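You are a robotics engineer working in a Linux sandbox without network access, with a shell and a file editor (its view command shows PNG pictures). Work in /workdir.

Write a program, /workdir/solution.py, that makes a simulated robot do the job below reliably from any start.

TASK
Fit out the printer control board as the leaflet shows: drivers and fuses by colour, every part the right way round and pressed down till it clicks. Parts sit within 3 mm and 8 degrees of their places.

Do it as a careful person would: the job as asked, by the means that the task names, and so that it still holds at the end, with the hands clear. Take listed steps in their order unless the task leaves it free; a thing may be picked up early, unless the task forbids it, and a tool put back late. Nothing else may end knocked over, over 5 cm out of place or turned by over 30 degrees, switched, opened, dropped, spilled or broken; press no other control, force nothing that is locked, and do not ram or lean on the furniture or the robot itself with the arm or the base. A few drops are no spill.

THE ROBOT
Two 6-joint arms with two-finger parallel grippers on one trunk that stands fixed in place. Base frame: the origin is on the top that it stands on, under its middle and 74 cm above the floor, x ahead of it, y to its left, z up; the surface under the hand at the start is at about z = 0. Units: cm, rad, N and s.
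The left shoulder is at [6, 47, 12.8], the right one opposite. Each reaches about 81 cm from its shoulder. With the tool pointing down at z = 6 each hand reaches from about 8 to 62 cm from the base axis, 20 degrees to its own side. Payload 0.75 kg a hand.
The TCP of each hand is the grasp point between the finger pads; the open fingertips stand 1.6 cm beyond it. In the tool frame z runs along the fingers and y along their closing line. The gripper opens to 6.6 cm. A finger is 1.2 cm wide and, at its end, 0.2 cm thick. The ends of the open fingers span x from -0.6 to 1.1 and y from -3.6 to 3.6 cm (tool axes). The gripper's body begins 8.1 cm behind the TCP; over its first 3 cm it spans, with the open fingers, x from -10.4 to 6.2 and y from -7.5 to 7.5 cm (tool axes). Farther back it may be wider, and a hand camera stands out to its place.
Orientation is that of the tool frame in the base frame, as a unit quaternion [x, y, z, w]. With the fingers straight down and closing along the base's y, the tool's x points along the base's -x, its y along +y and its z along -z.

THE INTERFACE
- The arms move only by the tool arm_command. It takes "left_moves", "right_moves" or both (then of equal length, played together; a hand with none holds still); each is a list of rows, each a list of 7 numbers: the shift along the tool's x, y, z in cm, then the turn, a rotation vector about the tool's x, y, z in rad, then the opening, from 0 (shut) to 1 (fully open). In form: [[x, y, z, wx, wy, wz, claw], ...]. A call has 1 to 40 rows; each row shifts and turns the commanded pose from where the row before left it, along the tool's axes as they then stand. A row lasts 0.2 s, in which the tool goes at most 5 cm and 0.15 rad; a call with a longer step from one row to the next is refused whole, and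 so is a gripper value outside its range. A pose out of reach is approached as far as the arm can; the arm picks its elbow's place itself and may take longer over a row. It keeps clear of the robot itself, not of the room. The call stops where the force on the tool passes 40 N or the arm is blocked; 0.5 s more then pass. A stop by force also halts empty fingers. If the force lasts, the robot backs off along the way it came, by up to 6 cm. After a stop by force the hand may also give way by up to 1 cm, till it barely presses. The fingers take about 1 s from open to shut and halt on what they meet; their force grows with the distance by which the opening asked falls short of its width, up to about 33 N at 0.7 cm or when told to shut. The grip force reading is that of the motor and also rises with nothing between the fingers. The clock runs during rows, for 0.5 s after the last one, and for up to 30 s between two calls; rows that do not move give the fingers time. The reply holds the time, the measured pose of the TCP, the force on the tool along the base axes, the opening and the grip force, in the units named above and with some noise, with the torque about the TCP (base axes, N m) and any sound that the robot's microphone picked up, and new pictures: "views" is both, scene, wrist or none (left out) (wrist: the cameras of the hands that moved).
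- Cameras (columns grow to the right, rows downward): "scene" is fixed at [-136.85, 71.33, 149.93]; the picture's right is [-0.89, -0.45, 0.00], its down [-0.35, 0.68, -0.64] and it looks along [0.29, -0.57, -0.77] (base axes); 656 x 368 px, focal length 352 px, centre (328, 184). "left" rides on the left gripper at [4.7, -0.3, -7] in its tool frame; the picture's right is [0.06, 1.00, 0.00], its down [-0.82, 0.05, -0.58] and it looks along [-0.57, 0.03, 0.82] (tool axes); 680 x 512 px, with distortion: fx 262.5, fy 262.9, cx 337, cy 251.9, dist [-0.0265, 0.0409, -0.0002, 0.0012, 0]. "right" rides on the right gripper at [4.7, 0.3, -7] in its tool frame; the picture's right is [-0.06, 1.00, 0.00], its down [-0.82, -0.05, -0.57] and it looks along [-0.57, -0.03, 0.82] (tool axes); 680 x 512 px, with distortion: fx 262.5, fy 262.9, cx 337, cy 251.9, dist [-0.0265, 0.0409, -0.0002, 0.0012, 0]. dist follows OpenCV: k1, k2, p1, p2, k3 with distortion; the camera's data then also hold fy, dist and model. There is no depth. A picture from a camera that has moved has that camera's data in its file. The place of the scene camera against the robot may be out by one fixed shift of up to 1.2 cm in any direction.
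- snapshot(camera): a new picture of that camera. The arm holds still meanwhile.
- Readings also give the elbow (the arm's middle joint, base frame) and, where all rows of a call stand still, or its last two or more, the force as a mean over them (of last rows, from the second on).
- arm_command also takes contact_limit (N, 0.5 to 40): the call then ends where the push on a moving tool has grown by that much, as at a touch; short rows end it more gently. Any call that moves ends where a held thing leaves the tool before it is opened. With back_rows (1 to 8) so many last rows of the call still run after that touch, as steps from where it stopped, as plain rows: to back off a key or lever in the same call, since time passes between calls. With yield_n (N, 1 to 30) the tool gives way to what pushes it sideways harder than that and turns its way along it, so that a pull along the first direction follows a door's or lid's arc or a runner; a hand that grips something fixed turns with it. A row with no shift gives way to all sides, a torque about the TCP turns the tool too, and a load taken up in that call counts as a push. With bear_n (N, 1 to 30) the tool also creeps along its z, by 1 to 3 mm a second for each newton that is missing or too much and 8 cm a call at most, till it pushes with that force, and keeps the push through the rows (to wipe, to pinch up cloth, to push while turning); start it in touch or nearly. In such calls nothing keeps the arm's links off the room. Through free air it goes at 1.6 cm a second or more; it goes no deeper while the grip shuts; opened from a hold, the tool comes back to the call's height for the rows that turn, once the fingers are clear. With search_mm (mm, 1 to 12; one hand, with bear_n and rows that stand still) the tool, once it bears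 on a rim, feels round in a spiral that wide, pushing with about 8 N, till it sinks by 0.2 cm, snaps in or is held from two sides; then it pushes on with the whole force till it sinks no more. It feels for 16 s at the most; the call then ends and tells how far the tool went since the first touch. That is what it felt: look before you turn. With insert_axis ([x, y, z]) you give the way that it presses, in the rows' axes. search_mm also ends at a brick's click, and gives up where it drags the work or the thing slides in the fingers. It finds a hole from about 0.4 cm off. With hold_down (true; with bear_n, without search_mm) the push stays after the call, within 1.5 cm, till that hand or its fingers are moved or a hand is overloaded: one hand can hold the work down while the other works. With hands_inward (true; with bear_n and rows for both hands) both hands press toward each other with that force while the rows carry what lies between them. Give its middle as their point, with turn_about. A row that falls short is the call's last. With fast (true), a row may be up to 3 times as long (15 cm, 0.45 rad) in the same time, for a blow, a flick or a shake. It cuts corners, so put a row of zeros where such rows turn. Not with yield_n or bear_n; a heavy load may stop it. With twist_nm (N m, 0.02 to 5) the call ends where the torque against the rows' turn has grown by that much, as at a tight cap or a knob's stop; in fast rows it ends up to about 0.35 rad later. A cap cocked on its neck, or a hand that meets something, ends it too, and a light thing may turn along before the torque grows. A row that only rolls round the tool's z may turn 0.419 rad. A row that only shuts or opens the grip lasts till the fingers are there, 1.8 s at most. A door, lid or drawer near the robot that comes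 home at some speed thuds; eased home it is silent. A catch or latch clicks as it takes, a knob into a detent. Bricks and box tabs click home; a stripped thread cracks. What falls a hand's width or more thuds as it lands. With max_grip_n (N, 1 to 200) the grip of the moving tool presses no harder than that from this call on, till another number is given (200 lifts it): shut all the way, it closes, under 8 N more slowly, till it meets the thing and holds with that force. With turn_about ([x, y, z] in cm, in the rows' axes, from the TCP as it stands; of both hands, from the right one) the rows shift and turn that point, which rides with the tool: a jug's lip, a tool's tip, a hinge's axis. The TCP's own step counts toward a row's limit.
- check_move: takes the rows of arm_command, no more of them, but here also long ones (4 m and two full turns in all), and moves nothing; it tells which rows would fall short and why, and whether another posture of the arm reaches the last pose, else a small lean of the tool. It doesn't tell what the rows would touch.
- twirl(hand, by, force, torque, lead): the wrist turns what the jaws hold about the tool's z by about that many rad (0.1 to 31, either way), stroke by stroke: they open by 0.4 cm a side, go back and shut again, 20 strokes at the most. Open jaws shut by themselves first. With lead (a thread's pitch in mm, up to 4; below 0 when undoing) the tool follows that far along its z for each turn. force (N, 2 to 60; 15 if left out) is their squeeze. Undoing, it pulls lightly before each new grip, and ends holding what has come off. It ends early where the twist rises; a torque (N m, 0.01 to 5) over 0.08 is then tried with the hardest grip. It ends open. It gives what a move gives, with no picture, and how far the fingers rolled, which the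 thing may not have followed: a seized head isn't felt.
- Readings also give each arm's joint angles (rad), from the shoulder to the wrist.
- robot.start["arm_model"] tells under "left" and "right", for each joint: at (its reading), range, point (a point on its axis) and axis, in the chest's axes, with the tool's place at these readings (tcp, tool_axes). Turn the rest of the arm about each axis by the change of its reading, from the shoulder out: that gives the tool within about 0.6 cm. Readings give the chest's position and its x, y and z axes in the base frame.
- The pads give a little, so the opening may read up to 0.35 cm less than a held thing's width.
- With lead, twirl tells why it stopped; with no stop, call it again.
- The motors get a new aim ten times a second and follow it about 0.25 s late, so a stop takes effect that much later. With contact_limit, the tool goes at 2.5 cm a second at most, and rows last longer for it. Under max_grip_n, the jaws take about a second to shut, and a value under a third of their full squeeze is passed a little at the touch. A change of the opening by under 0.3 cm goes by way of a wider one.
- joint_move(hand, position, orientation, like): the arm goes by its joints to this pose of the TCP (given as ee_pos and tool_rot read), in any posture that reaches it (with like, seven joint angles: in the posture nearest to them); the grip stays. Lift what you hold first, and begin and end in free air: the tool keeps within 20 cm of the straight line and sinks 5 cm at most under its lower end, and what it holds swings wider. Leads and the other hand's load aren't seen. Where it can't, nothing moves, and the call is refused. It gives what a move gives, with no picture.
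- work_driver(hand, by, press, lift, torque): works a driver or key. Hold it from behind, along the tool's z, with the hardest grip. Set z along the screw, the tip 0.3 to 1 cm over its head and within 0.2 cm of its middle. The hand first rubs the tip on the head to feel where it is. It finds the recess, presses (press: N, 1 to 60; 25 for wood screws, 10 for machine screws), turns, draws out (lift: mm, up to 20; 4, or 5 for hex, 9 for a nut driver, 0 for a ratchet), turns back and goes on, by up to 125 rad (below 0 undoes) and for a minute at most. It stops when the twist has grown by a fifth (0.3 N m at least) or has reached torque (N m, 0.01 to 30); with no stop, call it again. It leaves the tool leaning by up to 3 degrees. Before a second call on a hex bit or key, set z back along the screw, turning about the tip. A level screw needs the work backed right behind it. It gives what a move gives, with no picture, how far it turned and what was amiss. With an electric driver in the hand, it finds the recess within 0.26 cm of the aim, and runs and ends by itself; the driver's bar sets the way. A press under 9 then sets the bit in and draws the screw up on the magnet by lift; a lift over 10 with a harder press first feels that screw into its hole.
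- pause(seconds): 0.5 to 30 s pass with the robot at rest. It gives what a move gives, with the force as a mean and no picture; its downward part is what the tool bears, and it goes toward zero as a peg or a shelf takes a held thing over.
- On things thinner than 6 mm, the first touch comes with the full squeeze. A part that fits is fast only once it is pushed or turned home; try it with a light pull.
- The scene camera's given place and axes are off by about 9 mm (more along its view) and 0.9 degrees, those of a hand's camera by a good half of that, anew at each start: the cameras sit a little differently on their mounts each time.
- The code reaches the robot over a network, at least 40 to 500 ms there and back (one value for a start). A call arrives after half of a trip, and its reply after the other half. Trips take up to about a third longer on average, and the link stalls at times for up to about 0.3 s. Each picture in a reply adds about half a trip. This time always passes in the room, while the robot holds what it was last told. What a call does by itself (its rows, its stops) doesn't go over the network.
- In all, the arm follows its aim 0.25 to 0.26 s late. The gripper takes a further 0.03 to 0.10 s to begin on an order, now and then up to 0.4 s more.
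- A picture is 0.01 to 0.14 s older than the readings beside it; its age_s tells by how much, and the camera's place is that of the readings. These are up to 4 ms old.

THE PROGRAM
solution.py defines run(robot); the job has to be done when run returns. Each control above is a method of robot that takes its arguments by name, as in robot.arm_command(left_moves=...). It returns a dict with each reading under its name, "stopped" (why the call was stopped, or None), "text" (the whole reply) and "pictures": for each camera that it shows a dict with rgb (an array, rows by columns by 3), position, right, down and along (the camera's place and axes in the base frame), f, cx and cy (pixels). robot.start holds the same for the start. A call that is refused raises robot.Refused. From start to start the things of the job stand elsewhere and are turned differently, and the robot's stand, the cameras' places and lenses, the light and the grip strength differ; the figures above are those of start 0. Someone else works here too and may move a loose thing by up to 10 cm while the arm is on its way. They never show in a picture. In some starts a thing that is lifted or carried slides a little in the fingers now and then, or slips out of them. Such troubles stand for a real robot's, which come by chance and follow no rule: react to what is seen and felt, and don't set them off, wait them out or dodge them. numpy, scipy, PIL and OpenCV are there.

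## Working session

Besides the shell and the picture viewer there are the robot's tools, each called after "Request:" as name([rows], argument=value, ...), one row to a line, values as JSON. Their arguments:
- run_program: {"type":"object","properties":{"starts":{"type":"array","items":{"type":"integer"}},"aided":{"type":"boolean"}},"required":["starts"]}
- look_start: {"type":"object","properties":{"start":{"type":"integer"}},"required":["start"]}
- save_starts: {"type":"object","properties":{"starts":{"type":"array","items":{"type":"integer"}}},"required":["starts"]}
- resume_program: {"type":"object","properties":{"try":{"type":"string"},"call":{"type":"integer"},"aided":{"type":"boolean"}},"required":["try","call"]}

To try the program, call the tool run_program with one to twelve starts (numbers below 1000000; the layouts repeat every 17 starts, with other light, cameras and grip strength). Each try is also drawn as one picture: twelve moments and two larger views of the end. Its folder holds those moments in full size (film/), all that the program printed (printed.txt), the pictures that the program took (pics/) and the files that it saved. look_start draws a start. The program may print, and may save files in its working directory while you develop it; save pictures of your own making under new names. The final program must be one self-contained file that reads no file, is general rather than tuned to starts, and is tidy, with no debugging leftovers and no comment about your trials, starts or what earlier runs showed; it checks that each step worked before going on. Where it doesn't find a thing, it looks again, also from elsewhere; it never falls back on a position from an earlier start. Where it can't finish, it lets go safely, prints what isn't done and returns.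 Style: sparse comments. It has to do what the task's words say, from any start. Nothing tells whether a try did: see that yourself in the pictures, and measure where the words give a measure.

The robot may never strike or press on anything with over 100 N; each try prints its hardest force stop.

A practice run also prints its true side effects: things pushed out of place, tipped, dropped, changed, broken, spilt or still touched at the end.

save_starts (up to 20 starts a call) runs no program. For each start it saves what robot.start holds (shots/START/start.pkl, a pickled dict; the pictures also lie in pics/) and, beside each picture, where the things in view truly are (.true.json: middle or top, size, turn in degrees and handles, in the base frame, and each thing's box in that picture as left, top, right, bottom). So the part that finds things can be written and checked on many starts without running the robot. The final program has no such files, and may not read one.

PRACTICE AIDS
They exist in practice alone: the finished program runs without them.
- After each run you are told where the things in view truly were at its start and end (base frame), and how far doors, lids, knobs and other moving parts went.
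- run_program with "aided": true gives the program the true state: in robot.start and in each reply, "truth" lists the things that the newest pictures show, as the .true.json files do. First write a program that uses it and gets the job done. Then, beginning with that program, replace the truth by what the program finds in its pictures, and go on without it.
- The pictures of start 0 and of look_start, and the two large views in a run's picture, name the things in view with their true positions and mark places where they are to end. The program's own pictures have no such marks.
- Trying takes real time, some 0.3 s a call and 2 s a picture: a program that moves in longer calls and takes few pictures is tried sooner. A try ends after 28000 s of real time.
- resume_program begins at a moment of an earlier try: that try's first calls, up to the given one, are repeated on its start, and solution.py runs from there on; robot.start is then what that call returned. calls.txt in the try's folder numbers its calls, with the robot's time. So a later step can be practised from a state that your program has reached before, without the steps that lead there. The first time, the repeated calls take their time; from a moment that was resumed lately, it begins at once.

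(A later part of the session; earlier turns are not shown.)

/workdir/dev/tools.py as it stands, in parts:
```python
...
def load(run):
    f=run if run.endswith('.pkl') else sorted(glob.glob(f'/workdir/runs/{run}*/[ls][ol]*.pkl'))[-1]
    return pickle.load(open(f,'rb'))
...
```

```bash
cd /workdir && cat src/d_arm.py src/i_bench.py
```

```text
from c_fit import *

# ---------------------------------------------------------------- the arms
# A hand's frame has the tool's axes and lies between the fingertips.

UPPER_ARM, CRANK, FOREARM, WRIST = np.hypot(5.955, 30), np.arctan2(5.955, 30), 30.0, 19.98
LIMITS = np.array([(-2.9, 2.9), (-1.7, 1.17), (0.5, 3.0), (-2.0, 2.0), (0.2, 2.13), (-2.98, 2.98)])
TIPS = frame((0.37, 0, 1.58))
DOWN = np.diag([-1.0, 1, -1])
OPEN = 6.6
STIFFNESS = np.array([7000, 33000, 30000, 7500, 7500, 2000])
SHAKE = np.array([0, 0, 0, -1, 1, -1]) / 1000
LEVERS = np.array([1, 1, 0.8, 2, 2, 2])
# How far the readings may be out: six joint offsets, the camera's shift and turn, the sag of two joints.
SPREAD = np.r_[np.array([1.2, 0.8, 0.8, 2.6, 1.6, 2.4]) * DEG, 0.33, 0.33, 0.5, [0.007] * 5]
# A finger's sections: distance from the tip, least and most x, least and most y from the pad.
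FINGER = np.array([(0, -0.485, 0.485, 0, 0.18), (2.5, -1.385, 0.985, 0.25, 1.265), (5, -2.35, 1.7, 0.5, 2.4),
                   (8, -3.6, 3.6, 0.8, 3.6)])


def facing(yaw, lean=0.0):
    """A hand that points down, its camera looking toward yaw; leaning raises the camera's side."""
    return rot(yaw * Z) @ rot(lean * Y) @ DOWN


def finger(width, side, backs):
    sections = np.array([np.interp(backs, FINGER[:, 0], column) for column in FINGER.T]).T
    return np.array([[(x, side * (width / 2 + y), -back) for x in (x0, x1) for y in (y0, y1)]
                     for back, x0, x1, y0, y1 in sections])


def slopes_of(function, x):
    here = function(x)
    return np.array([(function(x + 1e-5 * step) - here) / 1e-5 for step in np.eye(len(x))]).T


def eased(count):
    return (1 - np.cos(np.linspace(0, np.pi, int(count) + 1)[1:])) / 2


class Arm:
    def __init__(self, robot, side):
        self.robot, self.side = robot, side
        self.sign = sign = 1 if side == "left" else -1
        self.mirror, self.shoulder = np.array([-sign, 1, 1, -sign, 1, -sign]), np.array([6, 47 * sign, 12.8])
        self.errors, self.guess, self.certainty = np.zeros(14), np.zeros(14), np.diag(SPREAD ** -2)
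        self.gain, self.blur = np.ones(3, np.float32), 1.0
        self.aim, self.way, self.bias = None, np.zeros(6), np.zeros(6)
        self.opening, self.load = OPEN, np.zeros((0, 3))
        self.sound, self.latches, self.pops = None, 0, []
        self.read(robot.start)
        picture = robot.start["pictures"][side]
        axes = Rotation.from_matrix(np.array([picture[key] for key in ("right", "down", "along")]).T)
        self.mount = inv(self.hand()) @ frame(picture["position"], axes.as_matrix())

    def tool(self, joints):
        q1, q2, q3, q4, q5, q6 = joints * self.mirror
        base = rot(q1 * Z)
        forearm = base @ rot((q2 + q3) * Y)
        R = forearm @ rot(q4 * Z) @ rot(q5 * Y) @ rot(q6 * Z)
        elbow = self.shoulder + UPPER_ARM * base @ (np.sin(q2 + CRANK), 0, np.cos(q2 + CRANK))
        return frame(elbow + FOREARM * forearm[:, 2] + WRIST * R[:, 2], R)

    @staticmethod
    def offsets(joints, errors):
        upper, fore = np.sin(joints[1] + CRANK), np.sin(joints[1] + joints[2])
        return errors[:6] + (0, errors[12] * (0.6 * upper + 0.4 * fore), errors[13] * fore, 0, 0, 0)

    def hand(self, joints=None, errors=None):
        joints, errors = self.joints if joints is None else joints, self.errors if errors is None else errors
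        return self.tool(joints + self.offsets(joints, errors)) @ TIPS

    def lens(self, errors=None):
        errors = self.errors if errors is None else errors
        return self.mount @ frame(errors[6:9], rot(errors[9:12]))

    def camera(self, joints, errors=None):
        return self.hand(joints, errors) @ self.lens(errors)

    def reach(self, hand, spare=0.0):
        """The joint readings that put the hand there, or None."""
        tool = hand @ inv(TIPS)
        wrist = tool[:3, 3] - WRIST * tool[:3, 2] - self.shoulder
        cosine = (wrist @ wrist - UPPER_ARM ** 2 - FOREARM ** 2) / (2 * UPPER_ARM * FOREARM)
        bend, q1 = np.arccos(np.clip(cosine, -1, 1)), np.arctan2(wrist[1], wrist[0])
        upper = np.arctan2(norm(wrist[:2]), wrist[2]) - np.arctan2(np.sin(bend), UPPER_ARM / FOREARM + np.cos(bend))
        R = (rot(q1 * Z) @ rot((upper + bend) * Y)).T @ tool[:3, :3]
        joints = self.mirror * (q1, upper - CRANK, bend + CRANK, np.arctan2(R[1, 2], R[0, 2]),
                                np.arccos(np.clip(R[2, 2], -1, 1)), np.arctan2(R[2, 1], -R[2, 0]))
        joints = joints - self.offsets(joints, self.errors)
        return joints if (LIMITS[:, 0] + spare < joints).all() and (joints < LIMITS[:, 1] - spare).all() else None

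    def jacobian(self, point):
        ride = inv(self.hand()) @ frame(point)
        return slopes_of(lambda joints: gap(self.hand(joints) @ ride, frame(point)), self.joints)

    def read(self, reply):
        self.reply, self.width = reply, reply[self.side + "_width"]
        self.force = np.array(reply[self.side + "_force"])  # DEV
        joints = np.delete(reply[self.side + "_joint angles"], 2)
        tool = frame(reply[self.side + "_ee_pos"], Rotation.from_quat(reply[self.side + "_tool_rot"]).as_matrix())
        J = slopes_of(lambda q: gap(self.tool(q), tool), joints)
        noise = np.diag([100.0, 100, 100, 1, 1, 1])
        self.joints = joints + J.T @ np.linalg.solve(J @ J.T + noise, gap(tool, self.tool(joints)))
        for self.sound in re.findall("snap|click|pop", str(reply.get("heard"))):
            say("heard", self.sound, quiet=True)  # DEV
            self.latches += 1 if self.clicked else -1
            self.pops += [] if self.clicked else [(self.hand(), self.width)]

    @property
    def clicked(self):
        return self.sound in ("snap", "click")

    @staticmethod
    def friction(joints):
        """The middle and half width of the band by which each joint may stay behind its aim."""
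        out = np.sin(joints[1] + CRANK)
        return np.array([[0.3, -11.5 - 15.8 * out, -6, 1.5, -1, -0.4], [2.6, 9 + 7.8 * out, 5.3, 2.7, 3.3, 2]]) / 1000

    def jump(self, joints):
        """Goes by the joints; unlike rows, this leaves no doubt about the motors' aim."""
        self.aim, self.bias = joints + self.friction(joints)[0], np.zeros(6)
        tool = self.tool(self.aim)
        try:
            self.read(self.robot.joint_move(hand=self.side, position=tool[:3, 3].tolist(),
                                            orientation=Rotation.from_matrix(tool[:3, :3]).as_quat().tolist(),
                                            like=np.insert(self.aim, 2, 0).tolist()))
        except self.robot.Refused:
            say("jump refused")  # DEV
            self.aim = self.joints + self.friction(self.joints)[0]
        self.learn(False)

    def learn(self, sliding):
        middle, half = self.friction(self.joints)
        lag = self.aim - self.joints - middle
        self.way = np.where(sliding, self.way, np.clip((lag - self.bias) / half, -1, 1))
        self.bias = np.clip(lag - self.way * half, -0.012, 0.012)

    def send(self, aims, opening=None, views="none"):
        """Takes the motors' aim through a list; tells why the arm stopped early, if it did."""
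        self.opening = self.opening if opening is None else opening
        rows = []
        for aim in aims:
            step = inv(self.tool(self.aim)) @ self.tool(aim)
            count = int(max(norm(step[:3, 3]) / 4.95, norm(rotvec(step)) / 0.149)) + 1
            turn, self.aim = rotvec(step) / count, aim
            rows += [[*rot(-k * turn) @ step[:3, 3] / count, *turn] for k in range(count)]
        rows = [[*map(float, row), float(self.opening / OPEN)] for row in rows + [[0] * 6]]
        while rows:
            now, rows = rows[:40], rows[40:]
            self.read(self.robot.arm_command(**{self.side + "_moves": now}, views="none" if rows else views))
            if stopped := self.reply["stopped"]:
                say("STOP", stopped[:90], self.force)  # DEV
                self.jump(self.joints)
                return stopped
        return None

    def follow(self, path, opening=None, views="none"):
        """Takes the joints through a list of readings, aiming as far ahead as their friction needs."""
        start = last = self.joints
        aims = []
        for joints in path:
            (middle, half), moving = self.friction(joints), abs(joints - last) > 2e-4
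            self.way, last = np.where(moving, np.sign(joints - last), self.way), np.where(moving, joints, last)
            self.bias = self.bias * (abs(joints - start) < 0.06)
            aims.append(joints + middle + self.bias + self.way * half)
        stopped = self.send(aims, opening, views)
        if not stopped:
            self.learn((self.joints - start) * self.way > 1e-3)
        return stopped

    def guide(self, point, shift, shakes):
        """Lowers a point of the hand by the shoulder and steers it (x, y, z, yaw) by the wrist, shaken free of friction."""
        used, step = [1, 3, 4, 5], np.zeros(6)
        step[used] = np.linalg.solve(self.jacobian(point)[np.ix_((0, 1, 2, 5), used)], shift)
        way = self.way * (1, 0, 1, 0, 0, 0) + (0, 1, 0, 0, 0, 0)
        start, self.way = self.aim + (way - self.way) * self.friction(self.joints)[1], way
        parts = np.minimum(np.arange(1, len(shakes) + 1) / (len(shakes) - 1), 1)
        stopped = self.send([start + part * step + shake * SHAKE for part, shake in zip(parts, shakes)])
        self.learn(not stopped)
        return stopped

    def push(self, joints, point, force, offsets=(0,)):
        """Bears on something with a force while the motors' aim goes through some offsets."""
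        (middle, half), J = self.friction(joints), self.jacobian(point)
        way = np.tanh(20 * np.linalg.solve(J, np.r_[force, 0, 0, 0]))
        aim = joints + middle + 0.7 * way * half + force @ J[:3] / STIFFNESS
        stopped = self.send([aim + offset for offset in offsets])
        self.bias = np.zeros(6)
        return stopped

    def relax(self, opening=None, views="none"):
        """Takes all push out of the joints, and then moves the fingers."""
        self.way, self.bias = np.zeros((2, 6))
        return self.send([self.joints + self.friction(self.joints)[0]], opening, views)

    def line(self, goal, start=None, stride=1.5):
        """The joint readings along a straight way of the hand, as far as it is in reach."""
        start = self.hand() if start is None else start
        way = gap(goal, start)
        count = 1 + 1.6 * max(norm(way[:3]) / stride, norm(way[3:]) / 0.12)
        path = [self.reach(nudge(start, way * part), -0.02) for part in eased(count)]
        return list(itertools.takewhile(lambda joints: joints is not None, path))

    def sweep(self, stops):
        """The joint readings, a row apart, along even turns of the joints from stop to stop."""
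        fine = np.vstack([stops[0], *(np.linspace(a, b, 9)[1:] for a, b in zip(stops, stops[1:]))])
        tools = [self.tool(joints) for joints in fine]
        ways = [gap(a, b) for a, b in zip(tools, tools[1:])]
        rows = np.cumsum([0] + [max(norm(way[:3]) / 3.6, norm(way[3:]) / 0.125, 1e-6) for way in ways])
        count = int(rows[-1]) + 4
        pace = np.minimum(np.minimum(0.4 * np.arange(1, count + 1), 0.12 * np.arange(count, 0, -1) ** 1.8), 1)
        return list(np.array([np.interp(np.cumsum(pace) / pace.sum() * rows[-1], rows, joint) for joint in fine.T]).T)

    def trim(self, goal):
        """The small step toward a pose that is surest, given that a joint which turns back has play."""
        J, miss = self.jacobian(goal[:3, 3]) * LEVERS[:, None], gap(goal, self.hand()) * LEVERS
        play, options = self.friction(self.joints)[1], []
        for used in map(np.array, itertools.product((0, 1), repeat=6)):
            step = np.linalg.solve((J * used).T @ (J * used) + 0.5 * np.eye(6), (J * used).T @ miss)
            doubt = used * play * (0.1 + 0.2 * abs(np.sign(step) - self.way))
            options.append((((miss - J @ step) ** 2).sum() + ((J * doubt) ** 2).sum(), step))
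        return min(options, key=lambda option: option[0])[1]

    def settle(self, goal, tolerance):
        """Goes straight to a pose in free air and corrects what friction leaves; tells how far off it ends."""
        stopped = self.follow(self.line(goal, stride=0.8))
        for left in range(3, -1, -1):
            miss = norm(gap(goal, self.hand()) * LEVERS)
            note("settle", miss=gap(goal, self.hand()), left=left, bias=self.bias, way=self.way)  # DEV
            if stopped or miss < tolerance or not left:
                return miss
            step = self.trim(goal)
            self.way = self.way * np.where(abs(step) > 2e-4, 1, 0.4)
            stopped = self.follow([self.joints + step])

    def view(self):
        pictures = self.reply["pictures"] or self.robot.snapshot(camera=self.side)["pictures"]
        view = View(pictures[self.side])
        view.index = note("view", side=self.side, joints=self.joints, width=self.width)  # DEV
        view.arm, view.joints, view.opening = self, self.joints, self.width
        return self.develop(view)

    def develop(self, view):
        view.rgb *= self.gain
        view.blur, view.clear, view.camera = self.blur, view.inside.copy(), self.camera(view.joints)
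        for side, (backs, margin) in itertools.product((-1, 1), (((0, 2.5), 2), ((2.5, 5), 4), ((5, 8), 6))):
            view.blank(view.clear, carry(inv(self.lens()), finger(view.opening, side, backs).reshape(-1, 3)), margin)
        return view

    def learn_camera(self, views):
        """Takes the colour cast from the mat, and the blur and the camera's place from the open fingers."""
        pixels = np.vstack([smooth(view.rgb, 2)[:240:4, ::4].reshape(-1, 3) for view in views]) + 1
        red, blue = np.log(pixels[:, ::2] / pixels[:, 1:2]).T
        mat = pixels[(-0.3 < red) & (red < -0.05) & (-0.2 < blue) & (blue < 0.1) & (red + blue < -0.1)]
        self.gain = MAT / np.median(mat[mat[:, 1] > 0.7 * np.percentile(mat[:, 1], 80)], 0)
        green = np.sort([view.rgb[..., 1] for view in views], 0)[-2] * self.gain[1]
        calm, square = cv2.medianBlur(green, 5), np.ones((9, 9))
        light = np.maximum(smooth(cv2.dilate(calm, square), 1), 90)
        dark = np.minimum(smooth(cv2.erode(calm, square), 1), 45)
        shade = (green - dark) / (light - dark)
        fine = cv2.resize(shade, None, fx=3, fy=3, interpolation=cv2.INTER_CUBIC)
        labels = cv2.connectedComponents((fine < 0.5).astype(np.uint8))[1]
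        fingers = (np.isin(labels, labels[len(labels) * 2 // 3]) & (labels > 0)).astype(np.uint8)
        inner, outer = (cv2.distanceTransform(mask, cv2.DIST_L2, 0) for mask in (fingers, 1 - fingers))
        distance = smooth(np.where(fingers, 0.5 - inner, outer - 0.5).astype(np.float32) / 3, 3)
        outline = []
        for tip, root in (finger(OPEN, side, (0, 2.5)) for side in (-1, 1)):
            for a, b, count in ((tip[3], root[3], 14), (tip[2], tip[0], 10), (tip[0], root[0], 14)):
< truncated lines 270-330 >
...elf.middle - other.middle)[:2]) < 1.5

    def box(self):
        margin = 0.15 * (self.held is not None)
        return self.pose, self.kind.shape.lo - margin, self.kind.shape.hi + margin, self.kind.colour


def parts_in_order():
    """The leaflet's steps."""
    def plugged(name):
        return Part(name, KINDS[name], frame((*SOCKETS[name].middle[:2], PCB)))

    drivers = [plugged(f"{colour} driver") for colour in DRIVER_X]
    sinks = [Part(f"heat sink of the {each.name}", KINDS["heat sink"], raised(each.seat, 0.76), each) for each in drivers]
    others = ["radio", *(f"{colour} fuse" for colour in FUSE_X), "wide plug", "narrow plug", "relay", "stick", "card"]
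    return [*drivers, *sinks, *map(plugged, others)]


class Bench:
    def __init__(self, robot):
        self.arms = [Arm(robot, side) for side in ("left", "right")]
        self.board, self.parts = Board(self.arms), parts_in_order()
        self.holders, self.leaflets, self.clutter, self.lookouts = {}, [], [], []
        self.working = None

    def boxes(self, *without):
        boxes = [TABLE, *ROBOT, *self.leaflets, *self.clutter]
        if self.board.place is not None:
            boxes += [box for shape in (PLATE, *FITTINGS) if shape not in without for box in shape.placed(self.board.pose)]
        boxes += [box for number, pose in self.holders.items() if number not in without for box in HOLDERS[number].placed(pose)]
        return boxes + [part.box() for part in self.parts
                        if part.pose is not None and part not in without and not any(map(part.mistaken_for, without))]

    def space(self, *without):
        return Space(self.boxes(*without))

    def free_spots(self, part):
        """Places on the mat near the board with much room round them."""
        room = cv2.distanceTransform((~footprint(self.boxes(part)[1:], 0)).astype(np.uint8), cv2.DIST_L2, 5) * CELL
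        worth, spots = np.minimum(room, 4) - 0.06 * norm((GRID - (30, 0)) * (1, 2), axis=2), []
        for _ in range(3):
            spots.append(np.r_[GRID.reshape(-1, 2)[worth.argmax()], 0])
            worth[norm(GRID - spots[-1][:2], axis=2) < 10] = -9
        return spots

    @staticmethod
    def parked(arm):
        return arm.reach(frame((27, 36 * arm.sign, 20), facing(-60 * arm.sign * DEG)))

    @staticmethod
    def travel(arm, joints, space, opening, views="none"):
        if stopped := arm.follow(route(arm, joints, space, opening), opening, views):
            raise Trouble(stopped)

    def go(self, arm, joints, opening=None, views="none"):
        """Moves an arm through free air, the other one out of the way."""
        if joints is None:
            raise Trouble("out of reach")
        if self.working not in (None, arm):
            self.go(self.working, self.parked(self.working), OPEN)
        self.working, opening = arm, arm.opening if opening is None else opening
        self.travel(arm, joints, self.space(*(part for part in self.parts if part.held is not None)), opening, views)

    def look(self, arm, joints):
        self.go(arm, joints, OPEN, views="wrist")
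        return arm.view()

    def get_bearings(self):
        """Looks over the whole bench with both hands, and calibrates the arms on the board."""
        views, near = [], []
        for arm in self.arms:
            arm.jump(self.parked(arm))
        for arm in self.arms:
            own = [self.look(arm, arm.reach(frame((x, y, 15.5), facing(-90 * arm.sign * DEG)))) for x, y in LOOKOUTS[arm.side]]
            arm.learn_camera(own)
            views += own
            own = [view for view in own if abs(view.camera[1, 3]) < 26]
            self.board.locate(own)
            for yaw, lean, roll in np.array([(-90, -25, 0), (-10, 0, 15), (-160, -10, -15)]) * DEG:
                R = facing(yaw * arm.sign, lean) @ rot(roll * arm.sign * X)
                joints = arm.reach(frame(self.board.pose[:3, 3] + (0, 3 * arm.sign, 2) - R @ (2.5, 0, 8), R))
                if joints is not None:
                    own.append(self.look(arm, joints))
                    views.append(own[-1])
            near += own
        fitting = self.board.measure(near)
        say("board", self.board.place * (1, 1, 57.3), fitting)  # DEV
        note("calib", place=self.board.place, arms={a.side: dict(errors=a.errors, gain=a.gain, blur=a.blur, mount=a.mount) for a in self.arms})  # DEV
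        if fitting < 3:
            raise Trouble("the board was not found")
        for view in views:
            view.camera = view.arm.camera(view.joints)
            self.lookouts.append((view.arm, view.joints))
        return views

    def candidates(self, views, kinds, allowed=True):
        """What might be a part of some kinds in some pictures, each with its promise."""
        trays = [HOLDERS[number].placed(pose)[0] for number, pose in self.holders.items()]
        chart = Chart(views, 1 + 1.3 * footprint(PLATE.placed(self.board.pose), 0) + 0.6 * footprint(trays, 0))
        allowed = allowed & ~footprint(ROBOT + self.leaflets, 1) & (abs(GRID - (28, -6)) < (29, 43)).all(2)
        bulky = Space(ROBOT + [box for box in self.clutter if min(box[2][:2]) > 1.75])
        known, space, found = self.boxes(), self.space(), []
        for kind in kinds:
            for point in chart.spots(kind.colour, known, allowed)[:12]:
                if best := best_views(views, point, 3):
                    lead = recognise(best, kind, point, space, False, self.slots(kind, point))
                    lead.promise = max(lead.score + 2, 0.1) * (0.4 if bulky.distances(point[None]).min() < 1.5 else 1)
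                    if lead.fit < 0.2:
                        lead.pose, lead.middle = frame(point - 0.7 * Z), point
                    found.append(lead)
        return found

    def take_stock(self, views):
        """Finds the holders, the leaflet, the loose parts and what else lies about."""
        loose = [part for part in self.parts if not part.fitted]
        for part in loose:
            part.pose, part.seen = None, False
        chart = Chart(views, 0.6)
        self.holders, self.leaflets, self.clutter = self.holders | chart.holders(), chart.leaflets(), []
        self.clutter = chart.clutter(self.boxes()[1:])
        found = self.candidates(views, dict.fromkeys(part.kind for part in loose))
        for part in loose:
            part.leads = [lead for lead in found if lead.kind is part.kind]
            if part.kind.name == "card" and 0 in self.holders and not part.not_at:
                part.pose = self.holders[0] @ SLOTS["card"][0]
        for part, lead in sorted(((part, lead) for part in loose for lead in part.leads), key=lambda pair: Part.doubt(*pair)):
            free = all(other.pose is None or norm((other.middle - lead.middle)[:2]) > 1.5 for other in loose)
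            if part.pose is None and lead.fit > 0.2 and free:
                part.pose, part.leads = lead.pose, [other for other in part.leads if other is not lead]
        self.clutter = []
        self.clutter = chart.clutter(self.boxes()[1:])
        note("stock", views=[v.index for v in views], boxes=self.boxes())  # DEV

    def slots(self, kind, point):
        """The poses near a point in which a part would stand in the holder or in the board."""
        poses = [self.board.pose @ part.seat for part in self.parts if part.kind is kind and not part.fitted]
        poses += [self.holders[0] @ slot for slot in SLOTS.get(kind.name.split()[-1], ()) if 0 in self.holders]
        return [T for T in poses if norm((T[:3, 3] - point)[:2]) < 2]

    def viewpoint(self, part, views):
        """An arm and its joints for a close, free look at a part from another side than before."""
        point = part.middle
        top = np.r_[point[:2], max(carry(part.pose, part.kind.shape.corners)[:, 2].max(), 1.2)]
        others, space, options = self.space(part), self.space(), []
        sides = [(view.camera[:2, 3] - point[:2]) / (view.camera[2, 3] - point[2]) for view in views]
        for arm, yaw, (rank, (lean, spot)) in itertools.product(self.arms, range(0, 360, 20), enumerate(STANCES)):
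            R = facing(yaw * DEG, lean * DEG)
            hand = frame(top - R @ spot, R)
            joints = arm.reach(hand, 0.05)
            if joints is not None and all(view.arm is arm for view in views):
                eye = arm.camera(joints)[:3, 3]
                alike = sum(np.exp(-(norm((eye - point)[:2] / (eye - point)[2] - side) / 0.55) ** 2) for side in sides)
                travel = 0.15 * abs(joints - arm.joints).max() + 0.5 * (arm is not self.working) - 0.05 * arm.sign * point[1]
                from_behind = part.kind.marked_in_front * part.pose[:3, 1] @ (eye - point) / norm(eye - point)
                options.append((0.15 * rank + 4 * alike + travel + 1.5 * from_behind, arm, joints, hand, eye))
        best = (np.inf, None, None)
        for cost, arm, joints, hand, eye in sorted(options, key=lambda option: option[0]):
            if cost < best[0] and space.room(hand, hand_balls(OPEN)) > 0.9:
                hidden = others.cast(eye, ring(*point[:2], 1.6, 1.6, (point[2] + top[2]) / 2) - eye)[1] < 0.97
                best = min(best, (cost + 3 * hidden.mean(), arm, joints), key=lambda option: option[0])
        return best[1:]

    def place_holders(self, views, point):
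        """Corrects the poses of the holders near a point by their slots."""
        for number, pose in self.holders.items():
            if Space(HOLDERS[number].placed(pose)).distances(point[None]).min() < 3:
                space, T = self.space(number), pose
                prior = inv(doubt_about(pose[:3, 3], pose, np.eye(3), (0.4, 0.4, 0.02), (0.001, 0.001, 0.04)))
                for resolution in (4, 10):
                    slots = [slot for slot in map(Shape, zip(HOLDERS[number].solids[1:]))]
                    pairs = [(Crop(view, carry(T, slot.middle), 3, resolution, space), slot)
                             for slot in slots for view in best_views(views, carry(T, slot.middle), 2)]
                    T = refine(pairs, T, prior, pose, slack=0.05)[0]
                say("holder", number, gap(T, pose)[[0, 1, 5]] * (10, 10, 57), quiet=True)  # DEV
                self.holders[number] = on_table(*T[:2, 3], heading(T))

    def outdone(self, part, found, views):
        """Whether a larger part of a like colour explains the same pixels better."""
        if part.kind.name not in RIVALS:
            return False
        kind = KINDS[RIVALS[part.kind.name]]
        rival = recognise(views, kind, found.middle, self.space(part), True, [])
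        space = Space([TABLE, (rival.pose, kind.shape.lo - 0.3, kind.shape.hi + 0.3, kind.colour)])
        eyes = [view.camera[:3, 3] for view in views]
        say("rival", rival.score / found.score, [space.cast(eye, (found.middle - eye)[None])[0][0] for eye in eyes], quiet=True)  # DEV
        return rival.score > found.score and all(space.cast(eye, (found.middle - eye)[None])[0] == kind.colour for eye in eyes)

    def examine(self, part):
        """Takes close looks at where a part is thought to be, till they leave no doubt; gives what they show."""
        kind, views = part.kind, [self.look(*self.viewpoint(part, []))]
        while len(views) < 4:
            views.append(self.look(*self.viewpoint(part, views)))
            if len(views) == 2:
                self.place_holders(views, part.middle)
            for _ in range(2):
                point = part.middle
                found = recognise(views, kind, point, self.space(part), True, self.slots(kind, point), [part.pose])
                report("exam", part, found, views, point=point, boxes=self.boxes(part), hints=[part.pose, *self.slots(kind, point)])  # DEV
                if found.belief < 0.6 * SURE or self.outdone(part, found, views):
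                    return SimpleNamespace(belief=0)
                part.pose = found.pose
                if norm((found.middle - point)[:2]) < 0.9:
                    break
            if found.belief > SURE and found.lead > 0.5:
                break
        return found

    def follow_leads(self, part, count):
        """Examines a part's pose and its likeliest leads, and keeps the best; less is asked after each vain search."""
        leads = sorted(part.leads, key=part.doubt)
        poses, part.leads = [part.pose] * (part.pose is not None) + [lead.pose for lead in leads[:count]], leads[count:]
        best = SimpleNamespace(belief=max(SURE - 0.25 * part.searches, 1.4), pose=None)
        for part.pose in poses:
            point, found = part.middle, self.examine(part)
            best = max(best, found, key=lambda each: each.belief)
            if best.belief > SURE:
                break
            part.not_at.append(point)
        part.pose, part.seen = best.pose, best.pose is not None
        if part.seen:
            self.clutter = [box for box in self.clutter if Space([box]).distances(part.middle[None]).min() > 0.3]
            for other in self.parts:
                other.pose = None if other.mistaken_for(part) else other.pose
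        return part.seen

    def find(self, part):
        """Makes sure of a part's pose: where it was, else near by, else anywhere."""
        if part.pose is not None:
            last = part.middle
            if self.follow_leads(part, 0 if part.seen else min(sum(lead.promise > 3 for lead in part.leads), 2)):
                return
            nearest = sorted(self.lookouts, key=lambda at: norm(carry(at[0].hand(at[1]), 15 * Z - 2 * X) - last))[:4]
            views = [self.look(*at) for at in sorted(nearest, key=lambda at: at[0] is not self.working)]
            part.leads += self.candidates(views, [part.kind], norm(GRID - last[:2], axis=2) < 15)
        if not self.follow_leads(part, 5):
            part.searches += 1
            self.take_stock([self.look(*at) for at in self.lookouts])
            raise Trouble("not found")

    def board_in(self, view):
        """The board's pose as one picture shows it."""
        pose, pairs = self.board.pose, []
        for owner, shape in self.board.features.items():
            point = carry(pose, shape.middle)
            if norm(point - view.camera[:3, 3]) < 22 and view.window(carry(inv(view.camera) @ pose, shape.corners), 0):
                pairs.append((Crop(view, point, norm(shape.size) / 2 + 0.8, 40, self.space(owner)), shape))
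        doubt = doubt_about(view.arm.hand(view.joints)[:3, 3], pose, np.eye(3), 0.15, 0.006)
        return refine(pairs, refine(pairs, pose, inv(doubt), rounds=4, soften=1.5)[0], inv(doubt), pose, slack=0.025)[0]

    def track(self, part, view, pivot, axes, shifts, turns):
        """Fits a part in one picture, near where it is thought to be."""
        kind, patches = part.kind, [Patch(view, part.kind, part.middle, 40, self.space(part))]
        doubt = doubt_about(pivot, part.pose, axes, shifts, turns)
        return adjust(patches, kind, adjust(patches, kind, part.pose, doubt, soften=1.5).pose, doubt, part.pose)
```

```bash
cd /workdir && ./py dev/summ.py 033 | cut -c1-220 | sed -n '120,220p'
```

```text
  50 redD         E-2.5 E0.2 E1.4 E1.2 E1.1 E2.9 plan3.2 g2 d0/-1 p11 p17 p23 p29 E2.6 * home OK
  97 yellowD      E2.9 plan4.5 g1 d1/-3 * p11 OK
 117 pinkD        E2.9 plan5.0 g1 d1/-3 p11 p17 p23 p29 TROUBLE(not go in) E2.9 plan3.2 g1 d1/-1 * p11 E3.2 OK
 172 sink purpleD E2.9 plan2.3 g1 d1/-3 * home OK
 197 sink redD    E2.9 plan3.0 g1 d1/-2 E3.4 plan2.3 g2 d1/-4 * r home OK
 239 sink yellowD E2.9 plan2.3 g1 d1/-4 * home OK
 262 sink pinkD   E2.9 plan2.2 g1 d1/-4 * home OK
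 284 yellowD     
 286 sink yellowD E3.7 POP g0 L0.60 L-0.60 L0.60 STOP TROUBLE(it slipped out) E3.7 E3.7 g1 POP * L0.60 POP
 319 yellowD      E2.7 plan3.4 g2 d1/-1 * p11 OK
 338 sink yellowD E2.9 plan2.2 g1 d0/-2 * home OK
 361 radio        E2.2 plan4.4 g1 d1/-3 p11 * p17 OK
 382 brown fuse   E2.6 stage3.2 g2 E2.9 plan6.3 g2 d2/-4 p11 * p17 E3.3 OK
 420 red fuse     E2.9 plan6.2 g1 d2/-4 p11 * p17 E3.3 OK
 442 blue fuse    E2.7 plan6.0 g2 d0/-3 p11 * p17 E3.1 OK
 464 wide plug    E2.6 plan2.1 g1 d1/-7 p11 p17 * p23 E2.7 OK
 487 narrow plug  E2.7 plan2.6 g2 d0/-6 p11 * p17 OK
 507 relay        E2.9 plan2.1 g1 d0/-5 p11 p17 * p23 OK
 530 stick        E3.7 plan2.3 g1 d0/-8 p11 * p17 OK
 551 card         E2.9 plan4.1 g1 d1/-8 p11 p17 * p23 OK
final 
== 033_start58 L 7
  25 blue fuse    E2.5 E2.7 slide5.1 g1
  56 purpleD      E3.6 plan2.9 g1 d0/-1 * p11 OK
  76 redD         E2.9 plan3.7 g2 d0/-2 * p11 OK
  96 yellowD      E2.9 plan3.1 g1 d0/-1 * p11 OK
 114 pinkD        E2.9 plan3.9 g1 d0/-2 * p11 OK
 134 sink purpleD E2.9 plan2.7 TROUBLE(it has moved) E-1.7 E2.9 plan2.7 g1 d0/-2 * home OK
 173 sink redD    E2.9 plan2.6 g0 d0/-2 * home OK
 197 sink yellowD E2.9 plan2.2 g1 d1/-2 * home OK
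 220 redD        
 222 sink redD    E3.7 POP g1 L0.60 L-0.60 L0.60 STOP L-0.60 POP L0 TROUBLE(it is stuck) E2.8 g1 L0.60 *
 255 redD         E0.4 E0.0 E0.4 E-2.1 E1.5 E2.8 plan3.9 g2 d1/-1 p11 p17 p23 p29 TROUBLE(not go in) E0.6 E1.0 E-1.4 E-1.7 E-0.3 TROUBLE(driver not found) E2.4 plan3.2 STOP g4 TROUBLE(grip was wrong) E1.8 E2.1 stage6.9 T
final brown fuse z0.3 T90; red fuse z0.3 T90; blue fuse z0.3 T90;
== 033_start59 L 8
  25 brown fuse   E0.5 E1.9 E0.9 E2.8 slide4.2 g0
  70 purpleD      E2.9 plan2.9 g1 * d0/0 p11 OK
  90 redD         E2.9 plan3.3 g2 TROUBLE(grip was wrong) E2.9 plan3.7 g2 STOP TROUBLE(left the tool;) E-0.7 E2.1 stage5.3 g1 E2.9 stage7.2 g1 E2.7 plan7.7 g1 d0/-1 p11 p17 p23 p29 E3.3 * home OK
 185 yellowD      E2.9 plan3.2 g1 d0/-2 * p11 OK
 205 pinkD        E2.9 plan4.2 g1 d0/-1 * p11 OK
 225 sink purpleD E2.9 plan2.5 g2 d1/-4 * home OK
 249 sink redD    E2.9 plan2.4 g1 d0/-3 * home OK
 271 purpleD     
 273 sink purpleD E3.5 g2 L0.60 L-0.60 L0.60 POP L-0.60 L0 POP TROUBLE(it is stuck) E3.4 E3.4 g2 * L0.60
 305 purpleD      E2.9 OK
 308 sink purpleD E2.9 plan2.3 g0 d1/-3 E3.5 * r home OK
 337 sink yellowD E2.9 plan2.2 g1 d0/-3 * POP home OK
 359 yellowD      AGAIN
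 361 sink yellowD E3.7 g1 L0.60 POP L-0.60 STOP L0.60 * L-0.60 L0 TROUBLE(it is stuck) E0.0 E2.9 g2
 400 yellowD      E2.7 OK
 403 sink yellowD E2.9 plan2.2 g1 d0/-3 * home E3.7 OK
 429 sink pinkD   E-1.7 E-0.8 E-1.3 E1.4 E2.0 E1.5 E0.5 TROUBLE(driver not found) E2.9 plan6.3 g2 d1/-4 * home OK
 489 radio        E2.9 plan3.5 g1 d1/-2 p11 * p17 OK
 510 brown fuse   E2.9 stage3.1 g1 E2.9 plan6.5 g1 d2/-4 p11 * p17 OK
 548 red fuse     E2.9 plan6.4 g1 d1/-4 p11 * p17 OK
 570 blue fuse    E2.9 stage3.3 g1 E2.9 plan6.9 g1 d0/-5 p11 * p17 E2.9 OK
 614 wide plug    E2.7 plan2.2 g2 d1/-6 p11 p17 * p23 OK
 639 narrow plug  E2.7 plan2.1 g1 d1/-6 p11 * p17 OK
 660 relay        E2.9 plan2.7 g2 d1/-3 p11 * p17 OK
 682 stick        E3.7 plan2.1 g2 d1/-7 p11 * p17 OK
 702 card         E2.9 plan3.0 g1 d2/-10 p11 * p17 OK
final brown fuse z2.4 T2; radio module z2.2 T2;
== 033_start60 L 9
  26 purpleD      E2.9 plan3.2 g1 d0/-3 * p11 OK
  46 redD         E2.9 plan3.1 g2 d3/-3 p11 p17 p23 p29 TROUBLE(not go in) E2.9 plan3.1 g1 d0/-1 * p11 OK
  96 yellowD      E2.9 plan3.1 g1 d1/-1 * p11 OK
 116 pinkD        E2.9 plan3.9 g1 d3/-4 d1/-4 * p11 E2.8 OK
 146 sink purpleD E2.9 plan2.5 g1 d1/-5 d1/-2 * r home OK
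 179 sink redD    E2.9 plan2.4 g1 d0/-2 r * r home OK
 202 purpleD     
 204 sink purpleD E3.5 POP g2 L0.60 L-0.60 POP STOP TROUBLE(left the tool;) E0.9 E2.9 g1
 244 purpleD      E2.7 plan3.3 g1 d1/-2 * p11 OK
 263 sink purpleD E2.5 E2.6 E2.6 stage2.7 g5 E2.9 plan5.0 g1 d1/-2 * home E3.5 OK
 310 sink yellowD E2.9 plan2.4 g0 d0/-4 * r home E3.7 OK
 339 sink pinkD   E2.9 plan2.8 g1 * d1/-0 OK
 357 radio        E2.9 plan3.5 g2 d1/-2 p11 * p17 E3.6 OK
 380 brown fuse   E2.9 stage4.0 g1 E2.9 plan6.3 g5 d1/-1 p11 p17 p23 TROUBLE(not go in) E2.9 E2.9 plan6.5 g1 d1/-5 p11 * p17 OK
 447 red fuse     E2.9 stage3.2 g1 E2.9 plan6.4 g2 d1/-3 p11 * p17 OK
 483 blue fuse    E2.9 plan6.6 g4 d1/-4 p11 * p17 E2.9 OK
 509 wide plug    E2.7 plan2.2 g2 d1/-6 p11 p17 * p23 OK
 529 narrow plug  E2.6 plan2.1 g1 d1/-6 p11 * p17 OK
 551 relay        E-2.7 E2.9 plan2.0 g1 d1/-4 p11 p17 * p23 OK
 579 stick        E3.7 plan2.1 g1 d1/-9 p11 * p17 OK
 600 card         E3.2 plan2.9 g2 d0/-10 p11 * p17 OK
final brown fuse z2.4 T2;
```

```bash
cd /workdir && ls runs/033_start53; cat dev/pair.py; grep -n "" runs/033_start53/out.txt | awk -F: '{print}' | sed -n '/sink of the yellow/,+0p' | head -20
```

```text
calls.txt
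film
film.png
jpg
log.pkl
out.txt
pics
printed.txt
slim.pkl
solution.py
from replay import *
import sys
for spec in sys.argv[1:]:
    f,a,b,col=spec.split(':'); a=int(a); b=int(b); print('==',spec)
    L=load('/workdir/runs/%s/slim.pkl'%f); last=None; out=[]
    for i in range(a,min(b,len(L))):
        e=L[i]; T=e.get('truth') or []
        d=[t for t in T if t['name'].startswith(col+' motor')]
        s=''
        if d:
            d=d[0]; k=min([t for t in T if 'sink' in t['name']],key=lambda t:norm(np.subtract(t['centre'],d['centre'])),default=None)
            s='%.1f/%s'%(d['centre'][2],'%.1f'%k['centre'][2] if k and norm(np.subtract(k['centre'],d['centre'])[:2])<2 else '-')+('' if abs(d['yaw']+90)<8 else 'y%d'%d['yaw'])
        if e.get('heard'): out.append('%d[%s]'%(i,e['heard']))
        if s and s!=last: out.append('%d:%s'%(i,s)); last=s
    print(' '.join(out))
280:408 TROUBLE heat sink of the yellow driver it is stuck
```

```bash
cd /workdir && sed -n 262,290p src/d_arm.py; sed -n 1,45p src/i_bench.py; cat dev/replay.py | head -90
```

```text
        fine = cv2.resize(shade, None, fx=3, fy=3, interpolation=cv2.INTER_CUBIC)
        labels = cv2.connectedComponents((fine < 0.5).astype(np.uint8))[1]
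        fingers = (np.isin(labels, labels[len(labels) * 2 // 3]) & (labels > 0)).astype(np.uint8)
        inner, outer = (cv2.distanceTransform(mask, cv2.DIST_L2, 0) for mask in (fingers, 1 - fingers))
        distance = smooth(np.where(fingers, 0.5 - inner, outer - 0.5).astype(np.float32) / 3, 3)
        outline = []
        for tip, root in (finger(OPEN, side, (0, 2.5)) for side in (-1, 1)):
            for a, b, count in ((tip[3], root[3], 14), (tip[2], tip[0], 10), (tip[0], root[0], 14)):
                outline += list(np.linspace(a, b, count)[1:-1])

        def drawn(errors):
            return views[0].project(carry(inv(self.lens(errors)), np.array(outline))).T[::-1]

        def misses(errors):
            return map_coordinates(distance, 3 * drawn(errors) + 1, float, 1, "nearest") / 0.5

        for turn in range(16):
            prior = np.diag(SPREAD ** -2 * np.r_[[1] * 9, [1e4 if turn < 8 else 1] * 3, 1, 1])
            miss, J = misses(self.errors), slopes_of(misses, self.errors)
            weighted = J.T / np.sqrt(1 + miss ** 2)
            self.certainty = weighted @ J + prior
            self.errors = self.errors - np.linalg.solve(self.certainty, weighted @ miss + prior @ self.errors)
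        self.guess = self.errors
        steepness = np.median(map_coordinates(3 * np.hypot(*np.gradient(fine)), 3 * drawn(self.errors) + 1, order=1))
        self.blur = float(np.clip(0.4 / steepness, 0.6, 2))
        for view in views:
            self.develop(view)
from h_plan import *

# ---------------------------------------------------------------- what is known of the bench, and looking at it

TABLE = (np.eye(4), (-50, -99, -5), (99, 99, 0), "mat")
ROBOT = [(np.eye(4), (-9, -5.5, 0), (5.5, 5.5, 40), "mat")] + [
    (on_table(6, y, yaw * DEG), (-radius, -0.42 * radius, 0), (radius, 0.42 * radius, top), "black")
    for y in (-47, 47) for radius, top in ((7.5, 18), (10.5, 2)) for yaw in (0, 45, 90, 135)]
SURE = 1.9
LOOKOUTS = {"left": [(37, 28), (37, 17), (37, 6), (17, 6), (17, 17), (19, 26)],
            "right": [(37, -42), (37, -31), (37, -20), (37, -9), (16, -9), (14, -20), (16, -29), (24, -41)]}
# Close looks: how the hand leans, and where the top of the part is in the hand's frame.
STANCES = [(-15, (0.5, 0, 2.2)), (0, (-1.5, 0, 2.4)), (0, (0.5, 0, 4.5)), (18, (-0.5, 0, 3)), (-30, (0.5, 0, 4)),
           (35, (0, 0, 4))]


class Trouble(Exception):
    """A step that did not work."""


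class Part:
    def __init__(self, name, kind, seat, base=None):
        self.name, self.kind, self.seat, self.base = name, kind, seat, base
        self.pose = self.held = None
        self.seen = self.fitted = self.clicked = self.pressed = self.cleared = False
        self.grip = self.searches = self.offers = 0
        self.failed, self.leads, self.not_at, self.trouble = [], [], [], "not reached"

    @property
    def middle(self):
        return carry(self.pose, self.kind.shape.middle)

    def loosen(self):
        self.fitted, self.clicked, self.cleared, self.pressed = False, False, False, True

    def doubt(self, lead):
        return -lead.promise * 0.6 ** sum(norm((lead.middle - point)[:2]) < 1.5 for point in self.not_at)

    def mistaken_for(self, other):
        """Whether this part has only been guessed at, in the place that is now taken to be another's."""
        placed = isinstance(other, Part) and other.held is None and self.pose is not None and other.pose is not None
        return placed and not self.seen and norm((self.middle - other.middle)[:2]) < 1.5

    def box(self):
        margin = 0.15 * (self.held is not None)
from calib import *
from d_arm import *
class Fake:
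    def __init__(s,start): s.start=start
def dec(e): return dict(e,pictures={k:dict(p,rgb=img(e,k)) for k,p in e['pictures'].items()})
def arm_views(L,side,tags=('survey',)):
    es=[dec(e) for e in L if e['side']==side and e['tag'] in tags]
    a=Arm(Fake(es[0]),side); vs=[]
    for e in es: a.read(e); v=a.view(); v.e=e; vs.append(v)
    a.learn_camera(vs); return a,vs
def notes(e,tag): return [d for t,d in e.get('notes',[]) if t==tag]
class Run:
    def __init__(s,f):
        s.L=L=load(f); s.arms={k:Arm(Fake(L[0]),k) for k in('left','right')}
        c=[d for e in L for d in notes(e,'calib')][-1]; s.place=c['place']; s.B=on_table(*s.place)
        for k,a in s.arms.items(): a.__dict__.update(c['arms'][k])
    def view(s,i):
        e=dec(s.L[i]); a=s.arms[[k for k in e['pictures'] if k!='scene'][0]]; a.read(e); v=a.view(); v.cam=a.camera(v.joints); v.e=e; v.i=i; return v
    def tagged(s,tag): return [(i,d) for i,e in enumerate(s.L) for d in notes(e,tag)]
def crop(v,p,r=48,size=190,gam=.75):
    x,y=v.project(carry(inv(v.cam),np.array(p,float))).astype(int)
    return cv2.resize(np.clip(255*(v.patch(v.rgb,x-r,y-r,x+r,y+r)/215)**gam,0,255).astype(np.uint8),(size,size),interpolation=cv2.INTER_CUBIC)
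def fitpic(v,shape,T,r=55,scale=2,gain=1.3,more=()):
    x,y=v.project(carry(T,shape.middle)); x=np.clip(x,r,680-r); y=np.clip(y,r,512-r)
    im=np.clip(v.patch(v.rgb,int(x-r),int(y-r),int(x+r),int(y+r))*gain,0,255).astype(np.uint8); im=cv2.resize(im,None,fx=scale,fy=scale,interpolation=cv2.INTER_CUBIC)
    win=(int(x-r),int(y-r),int(x-r)+2*r,int(y-r)+2*r); im=im[:2*r*scale,:2*r*scale]
    for s,t in [(shape,T),*more]:
        g=s.group[s.draw(v,t,win,scale)][:im.shape[0],:im.shape[1]]; e=(g!=np.roll(g,1,0))|(g!=np.roll(g,1,1)); im[e]=(im[e]*.4+np.array([255,0,255])*.6).astype(np.uint8)
    return im
NAMES={'motor driver':'driver','wide terminal plug':'wide plug','narrow terminal plug':'narrow plug','radio module':'radio','memory stick':'stick','memory card':'card'}
def kind_of(name):
    for a,b in NAMES.items(): name=name.replace(a,b)
    return KINDS.get(name)
def survey(n):
    L=load(glob.glob('/workdir/data/00[56]_start%d.pkl'%n)[0]); c=load('/workdir/data/survey_calib.pkl')[n]; vs=[]; arms=[]
    for side in('left','right'):
        es=[dec(e) for e in L if e['side']==side and e['tag']=='survey']; a=Arm(Fake(es[0]),side); a.__dict__.update(c['arms'][side]); arms.append(a)
        for e in es: a.read(e); v=a.view(); v.cam=v.camera; vs.append(v)
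    return arms,vs,c['place'],load('/workdir/data/layouts.pkl')[n%17]
def show(v,kind,T,more=(),size=260):
    c=inv(v.camera); p=carry(c@T,kind.shape.middle); r=int(v.focal[0]*(norm(kind.shape.size)/2+0.9)/p[2]); s=max(1,round(size/2/r))
    a=fitpic(v,kind.shape,c@T,r,s,1.25,[(sh,c@t) for sh,t in more]); x,y=v.project(p); x=np.clip(x,r,680-r); y=np.clip(y,r,512-r)
    b=np.clip(v.patch(v.rgb,int(x-r),int(y-r),int(x+r),int(y+r))*1.25,0,255).astype(np.uint8)
    return [cv2.resize(z,(size,size),interpolation=cv2.INTER_CUBIC) for z in(b,a)]
def truth_at(L,i,kind,p):
    for e in L[i::-1][:40]:
        c=[t for t in e.get('truth') or [] if kind_of(t['name']) is kind]
        if c: return min(c,key=lambda t:norm(t['centre']-p))
def final_truth(L):
    last={}
    for e in L:
        for t in e.get('truth') or []:
            if kind_of(t['name']) and t['name']!='heat sink': last[kind_of(t['name']).name]=t
    return last
def true_board(R):
    P=[(SOCKETS[k].middle[:2],np.array(t['centre'][:2])) for k,t in final_truth(R.L).items() if norm(carry(R.B,SOCKETS[k].middle)[:2]-t['centre'][:2])<0.8 and t['tilt']<3]
    a,b=map(np.array,zip(*P))
    return on_table(*least_squares(lambda x:(carry(on_table(*x),np.c_[a,0*a[:,0]])[:,:2]-b).ravel(),R.place,loss='soft_l1',f_scale=0.05).x)
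def space_at(R,i):
    d=[d for t in('exam','pre') for d in notes(R.L[i],t)][-1]; return d
```

```bash
cd /workdir && awk '$1>=380 && $1<=395' runs/033_start53/out.txt | cut -c1-200; ./py dev/pair.py 033_start53:360:430:yellow 033_start59:337:402:yellow; awk '$1>=345 && $1<=360' runs/033_start59/out.txt | cut -c1-200; echo; awk '$1>=529 && $1<=552' runs/033_start55/out.txt | cut -c1-220
```

```text
382 held sink yellow driver fit 0.66 a 0.88 d [-0.1 0.0 -0.2] 0 err [6.4 2.6 -0.3] T0 y-179
382 hover sink yellow driver board [0.2 -0.1 -0.3]
383 poise sink yellow driver miss [-0.2 1.2 -5.4 -0.2]
384 poise sink yellow driver miss [0.0 0.5 -2.6 0.1]
385 down sink yellow driver miss [-0.4 -0.0 -2.8 0.1]
387 check sink yellow driver fit 0.68 a 0.84 d [0.1 0.0 0.8] 2 err [6.4 2.3 0.1] T0 y0
393 heard snap
393 heard pop
393 ramp [0.5 0.3 -2.1] [-0.5 -0.6 6.0]
393 home sink yellow driver click False off [0.5 0.3 -2.1]
394 check sink yellow driver fit 0.79 a 0.84 d [0.5 -0.1 0.3] 4 err [7.0 2.7 -0.6] T0 y-0
394 done sink yellow driver
394 AGAIN yellow driver
== 033_start53:360:430:yellow
360:2.0/- 380:2.0/5.3 382:2.0/4.4 383:2.0/3.9 384:2.0/3.6 385:2.0/3.4 386:2.0/3.2 393[snap, pop] 393:2.0/3.1 403:2.1/3.2 404:2.1/3.1 405[pop] 405:2.0/3.1 406:2.1/- 407[snap] 407:2.0/- 418:2.0/4.8 419:2.0/-
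== 033_start59:337:402:yellow
337:2.0/- 344:2.0/5.2 346:2.0/4.0 348:2.0/3.7 349:2.0/3.5 351:2.0/3.3 352:2.0/3.2 358[snap, pop] 358:2.0/3.1 369[pop] 369:2.2/- 370:2.1/- 372[snap] 372:2.0/-
346 held sink yellow driver fit 0.83 a 0.74 d [-0.0 -0.0 -0.1] 0 err [8.4 -1.5 0.4] T1 y-180
346 hover sink yellow driver board [0.3 0.8 0.6]
347 poise sink yellow driver miss [-0.5 0.1 -6.1 0.2]
348 poise sink yellow driver miss [0.5 0.6 -3.8 -0.2]
349 poise sink yellow driver miss [0.1 0.7 -1.8 0.1]
350 poise sink yellow driver miss [-0.1 -0.0 -1.2 -0.2]
351 down sink yellow driver miss [-0.4 -0.1 -2.8 0.2]
353 check sink yellow driver fit 0.90 a 0.92 d [-0.6 -0.1 -0.2] 2 err [7.5 -1.2 -0.2] T0 y-180
358 heard snap
358 heard pop
358 home sink yellow driver click False off [-0.4 0.1 -0.1]
359 check sink yellow driver fit 1.56 a 0.97 d [0.1 -0.3 -0.4] 4 err [9.0 -1.7 0.7] T0 y-180
359 done sink yellow driver
359 AGAIN yellow driver

529 holder 0 [0.4 1.0 -0.4]
529 exam card fit 0.52 a 0.97 d [2.3 2.9 -0.2] 1 lead 2.91 B 3.13 at [26.3 18.6 2.2] t1 err [3.8 -1.7 -0.3] T0 y-0
529 plan card left 3.36 tip [3.1 0.0 21.5] dir [0.4 0.0 -0.9] w 0.20 1.30
532 pre card fit 0.01 a 0.90 d [0.6 -3.9 0.3] 1 err [4.3 -5.6 0.0] T0 y-1
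535 grip card miss 0.07 width -0.10 off [0.4 -0.5 -0.7]
536 held card fit 0.00 a 0.00 d [0.0 0.0 0.0] 0 err [4.3 -5.9 0.3] T0 y-0
539 held card fit 0.00 a 0.00 d [0.0 0.0 0.0] 0 err [1.7 -3.6 -4.0] T1 y-0
539 hover card board [4.6 -5.1 -10.3]
540 poise card miss [1.0 -1.4 -6.4 -0.3]
541 poise card miss [-0.6 0.5 -2.5 -0.1]
542 poise card miss [-0.6 -0.4 -1.5 0.0]
543 poise card miss [-0.1 -1.6 -0.1 0.1]
544 down card miss [-1.2 0.6 -6.6 -0.1]
545 press 11 1.13 [0.3 -0.7] [7.0 -12.0 13.2] False
546 press 17 1.12 [0.5 -1.0] [5.6 -11.5 17.9] False
547 press 23 1.02 [0.3 -1.3] [4.4 -8.9 23.2] False
547 pressed card miss [-0.9 -0.8 -5.6 0.1] click False
548 TROUBLE card it did not go in
```

```bash
cd /workdir && cat tmp/q1.py; ls runs/033_start55/jpg | tail -100 | head -20; ls runs | cut -c1-3 | uniq -c | tail -16 | tr '\n' ' '
```

```text
import sys; sys.path.insert(0,'/workdir/dev')
from replay import *
import builtins; builtins.say=lambda *a,**k:None
np.set_printoptions(precision=1,suppress=True,linewidth=220)
f=lambda v:'['+' '.join('%.1f'%x for x in v)+']'
for d in sorted(glob.glob('/workdir/runs/030*')):
    R=Run(d+'/slim.pkl'); L=R.L
    for i,n in R.tagged('home'):
        if 'sink' not in n['name']: continue
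        j=max(k for k in range(i) if L[k]['call']=='joint_move'); side=L[j]['args']['hand']; a=R.arms[side]
        top=n['pose']@frame(KINDS['heat sink'].shape.hi[2]*Z)
        k=max(k for k in range(j) if L[k].get('truth')); t=truth_at(L,k,KINDS['heat sink'],top[:3,3]); dr=truth_at(L,k,KINDS[n['name'].split('the ')[1]],top[:3,3])
        s='%s %d %s d%s y%d T%d|'%(d[-2:],i,n['name'][17:20],f((np.array(t['centre'])-dr['centre'])*10),(t['yaw']-dr['yaw']+90)%180-90,t['tilt'])
        for k in range(j+2,min(i,j+5)+1):
            a.read(L[k]); s+=' '+f((a.hand()-top)[:3,3]*10)+'F%.0f'%L[k][side+'_force'][2]+(' <%s>'%L[k]['heard'] if L[k].get('heard') else '')
        print(s, 'yaw%d'%(heading(a.hand())/DEG))
640_right.jpg
641_right.jpg
642_right.jpg
643_right.jpg
644_right.jpg
647_left.jpg
648_left.jpg
649_left.jpg
64_left.jpg
650_left.jpg
651_left.jpg
652_left.jpg
654_right.jpg
655_right.jpg
656_right.jpg
657_right.jpg
658_right.jpg
659_right.jpg
65_left.jpg
660_right.jpg
      1 018       1 019       1 020       4 021       4 022       8 023       7 024       5 025       9 026       1 027       1 028       1 029       8 030      10 031       6 032       9 033 
```

```bash
cd /workdir && cat > tmp/v1.py <<'E'
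from replay import *
L=load('/workdir/runs/033_start55/slim.pkl')
ims=[]
for i in (528,529,532,536,539,548):
    e=L[i]
    for k in e['pictures']:
        print(i,k,e['pictures'][k].get('age_s'),e['left_width'],e['right_ee_pos'],e['left_ee_pos'])
        ims.append(cv2.resize(img(e,k),(510,384)))
while len(ims)<6: ims.append(ims[-1]*0)
cv2.imwrite('/workdir/tmp/v.png',np.vstack([np.hstack(ims[:3]),np.hstack(ims[3:6])])[...,::-1])
E
./py tmp/v1.py
```

```text
528 left 0.088 6.56 [27.07, -35.68, 21.5] [25.95, 19.22, 7.42]
529 left 0.095 6.56 [27.07, -35.68, 21.51] [25.83, 19.02, 7.53]
532 left 0.069 2.77 [27.07, -35.69, 21.51] [26.05, 19.2, 6.12]
536 left 0.087 0.1 [27.07, -35.69, 21.52] [25.98, 18.83, 6.48]
539 left 0.082 0.1 [27.07, -35.69, 21.52] [29.17, -10.1, 7.11]
```

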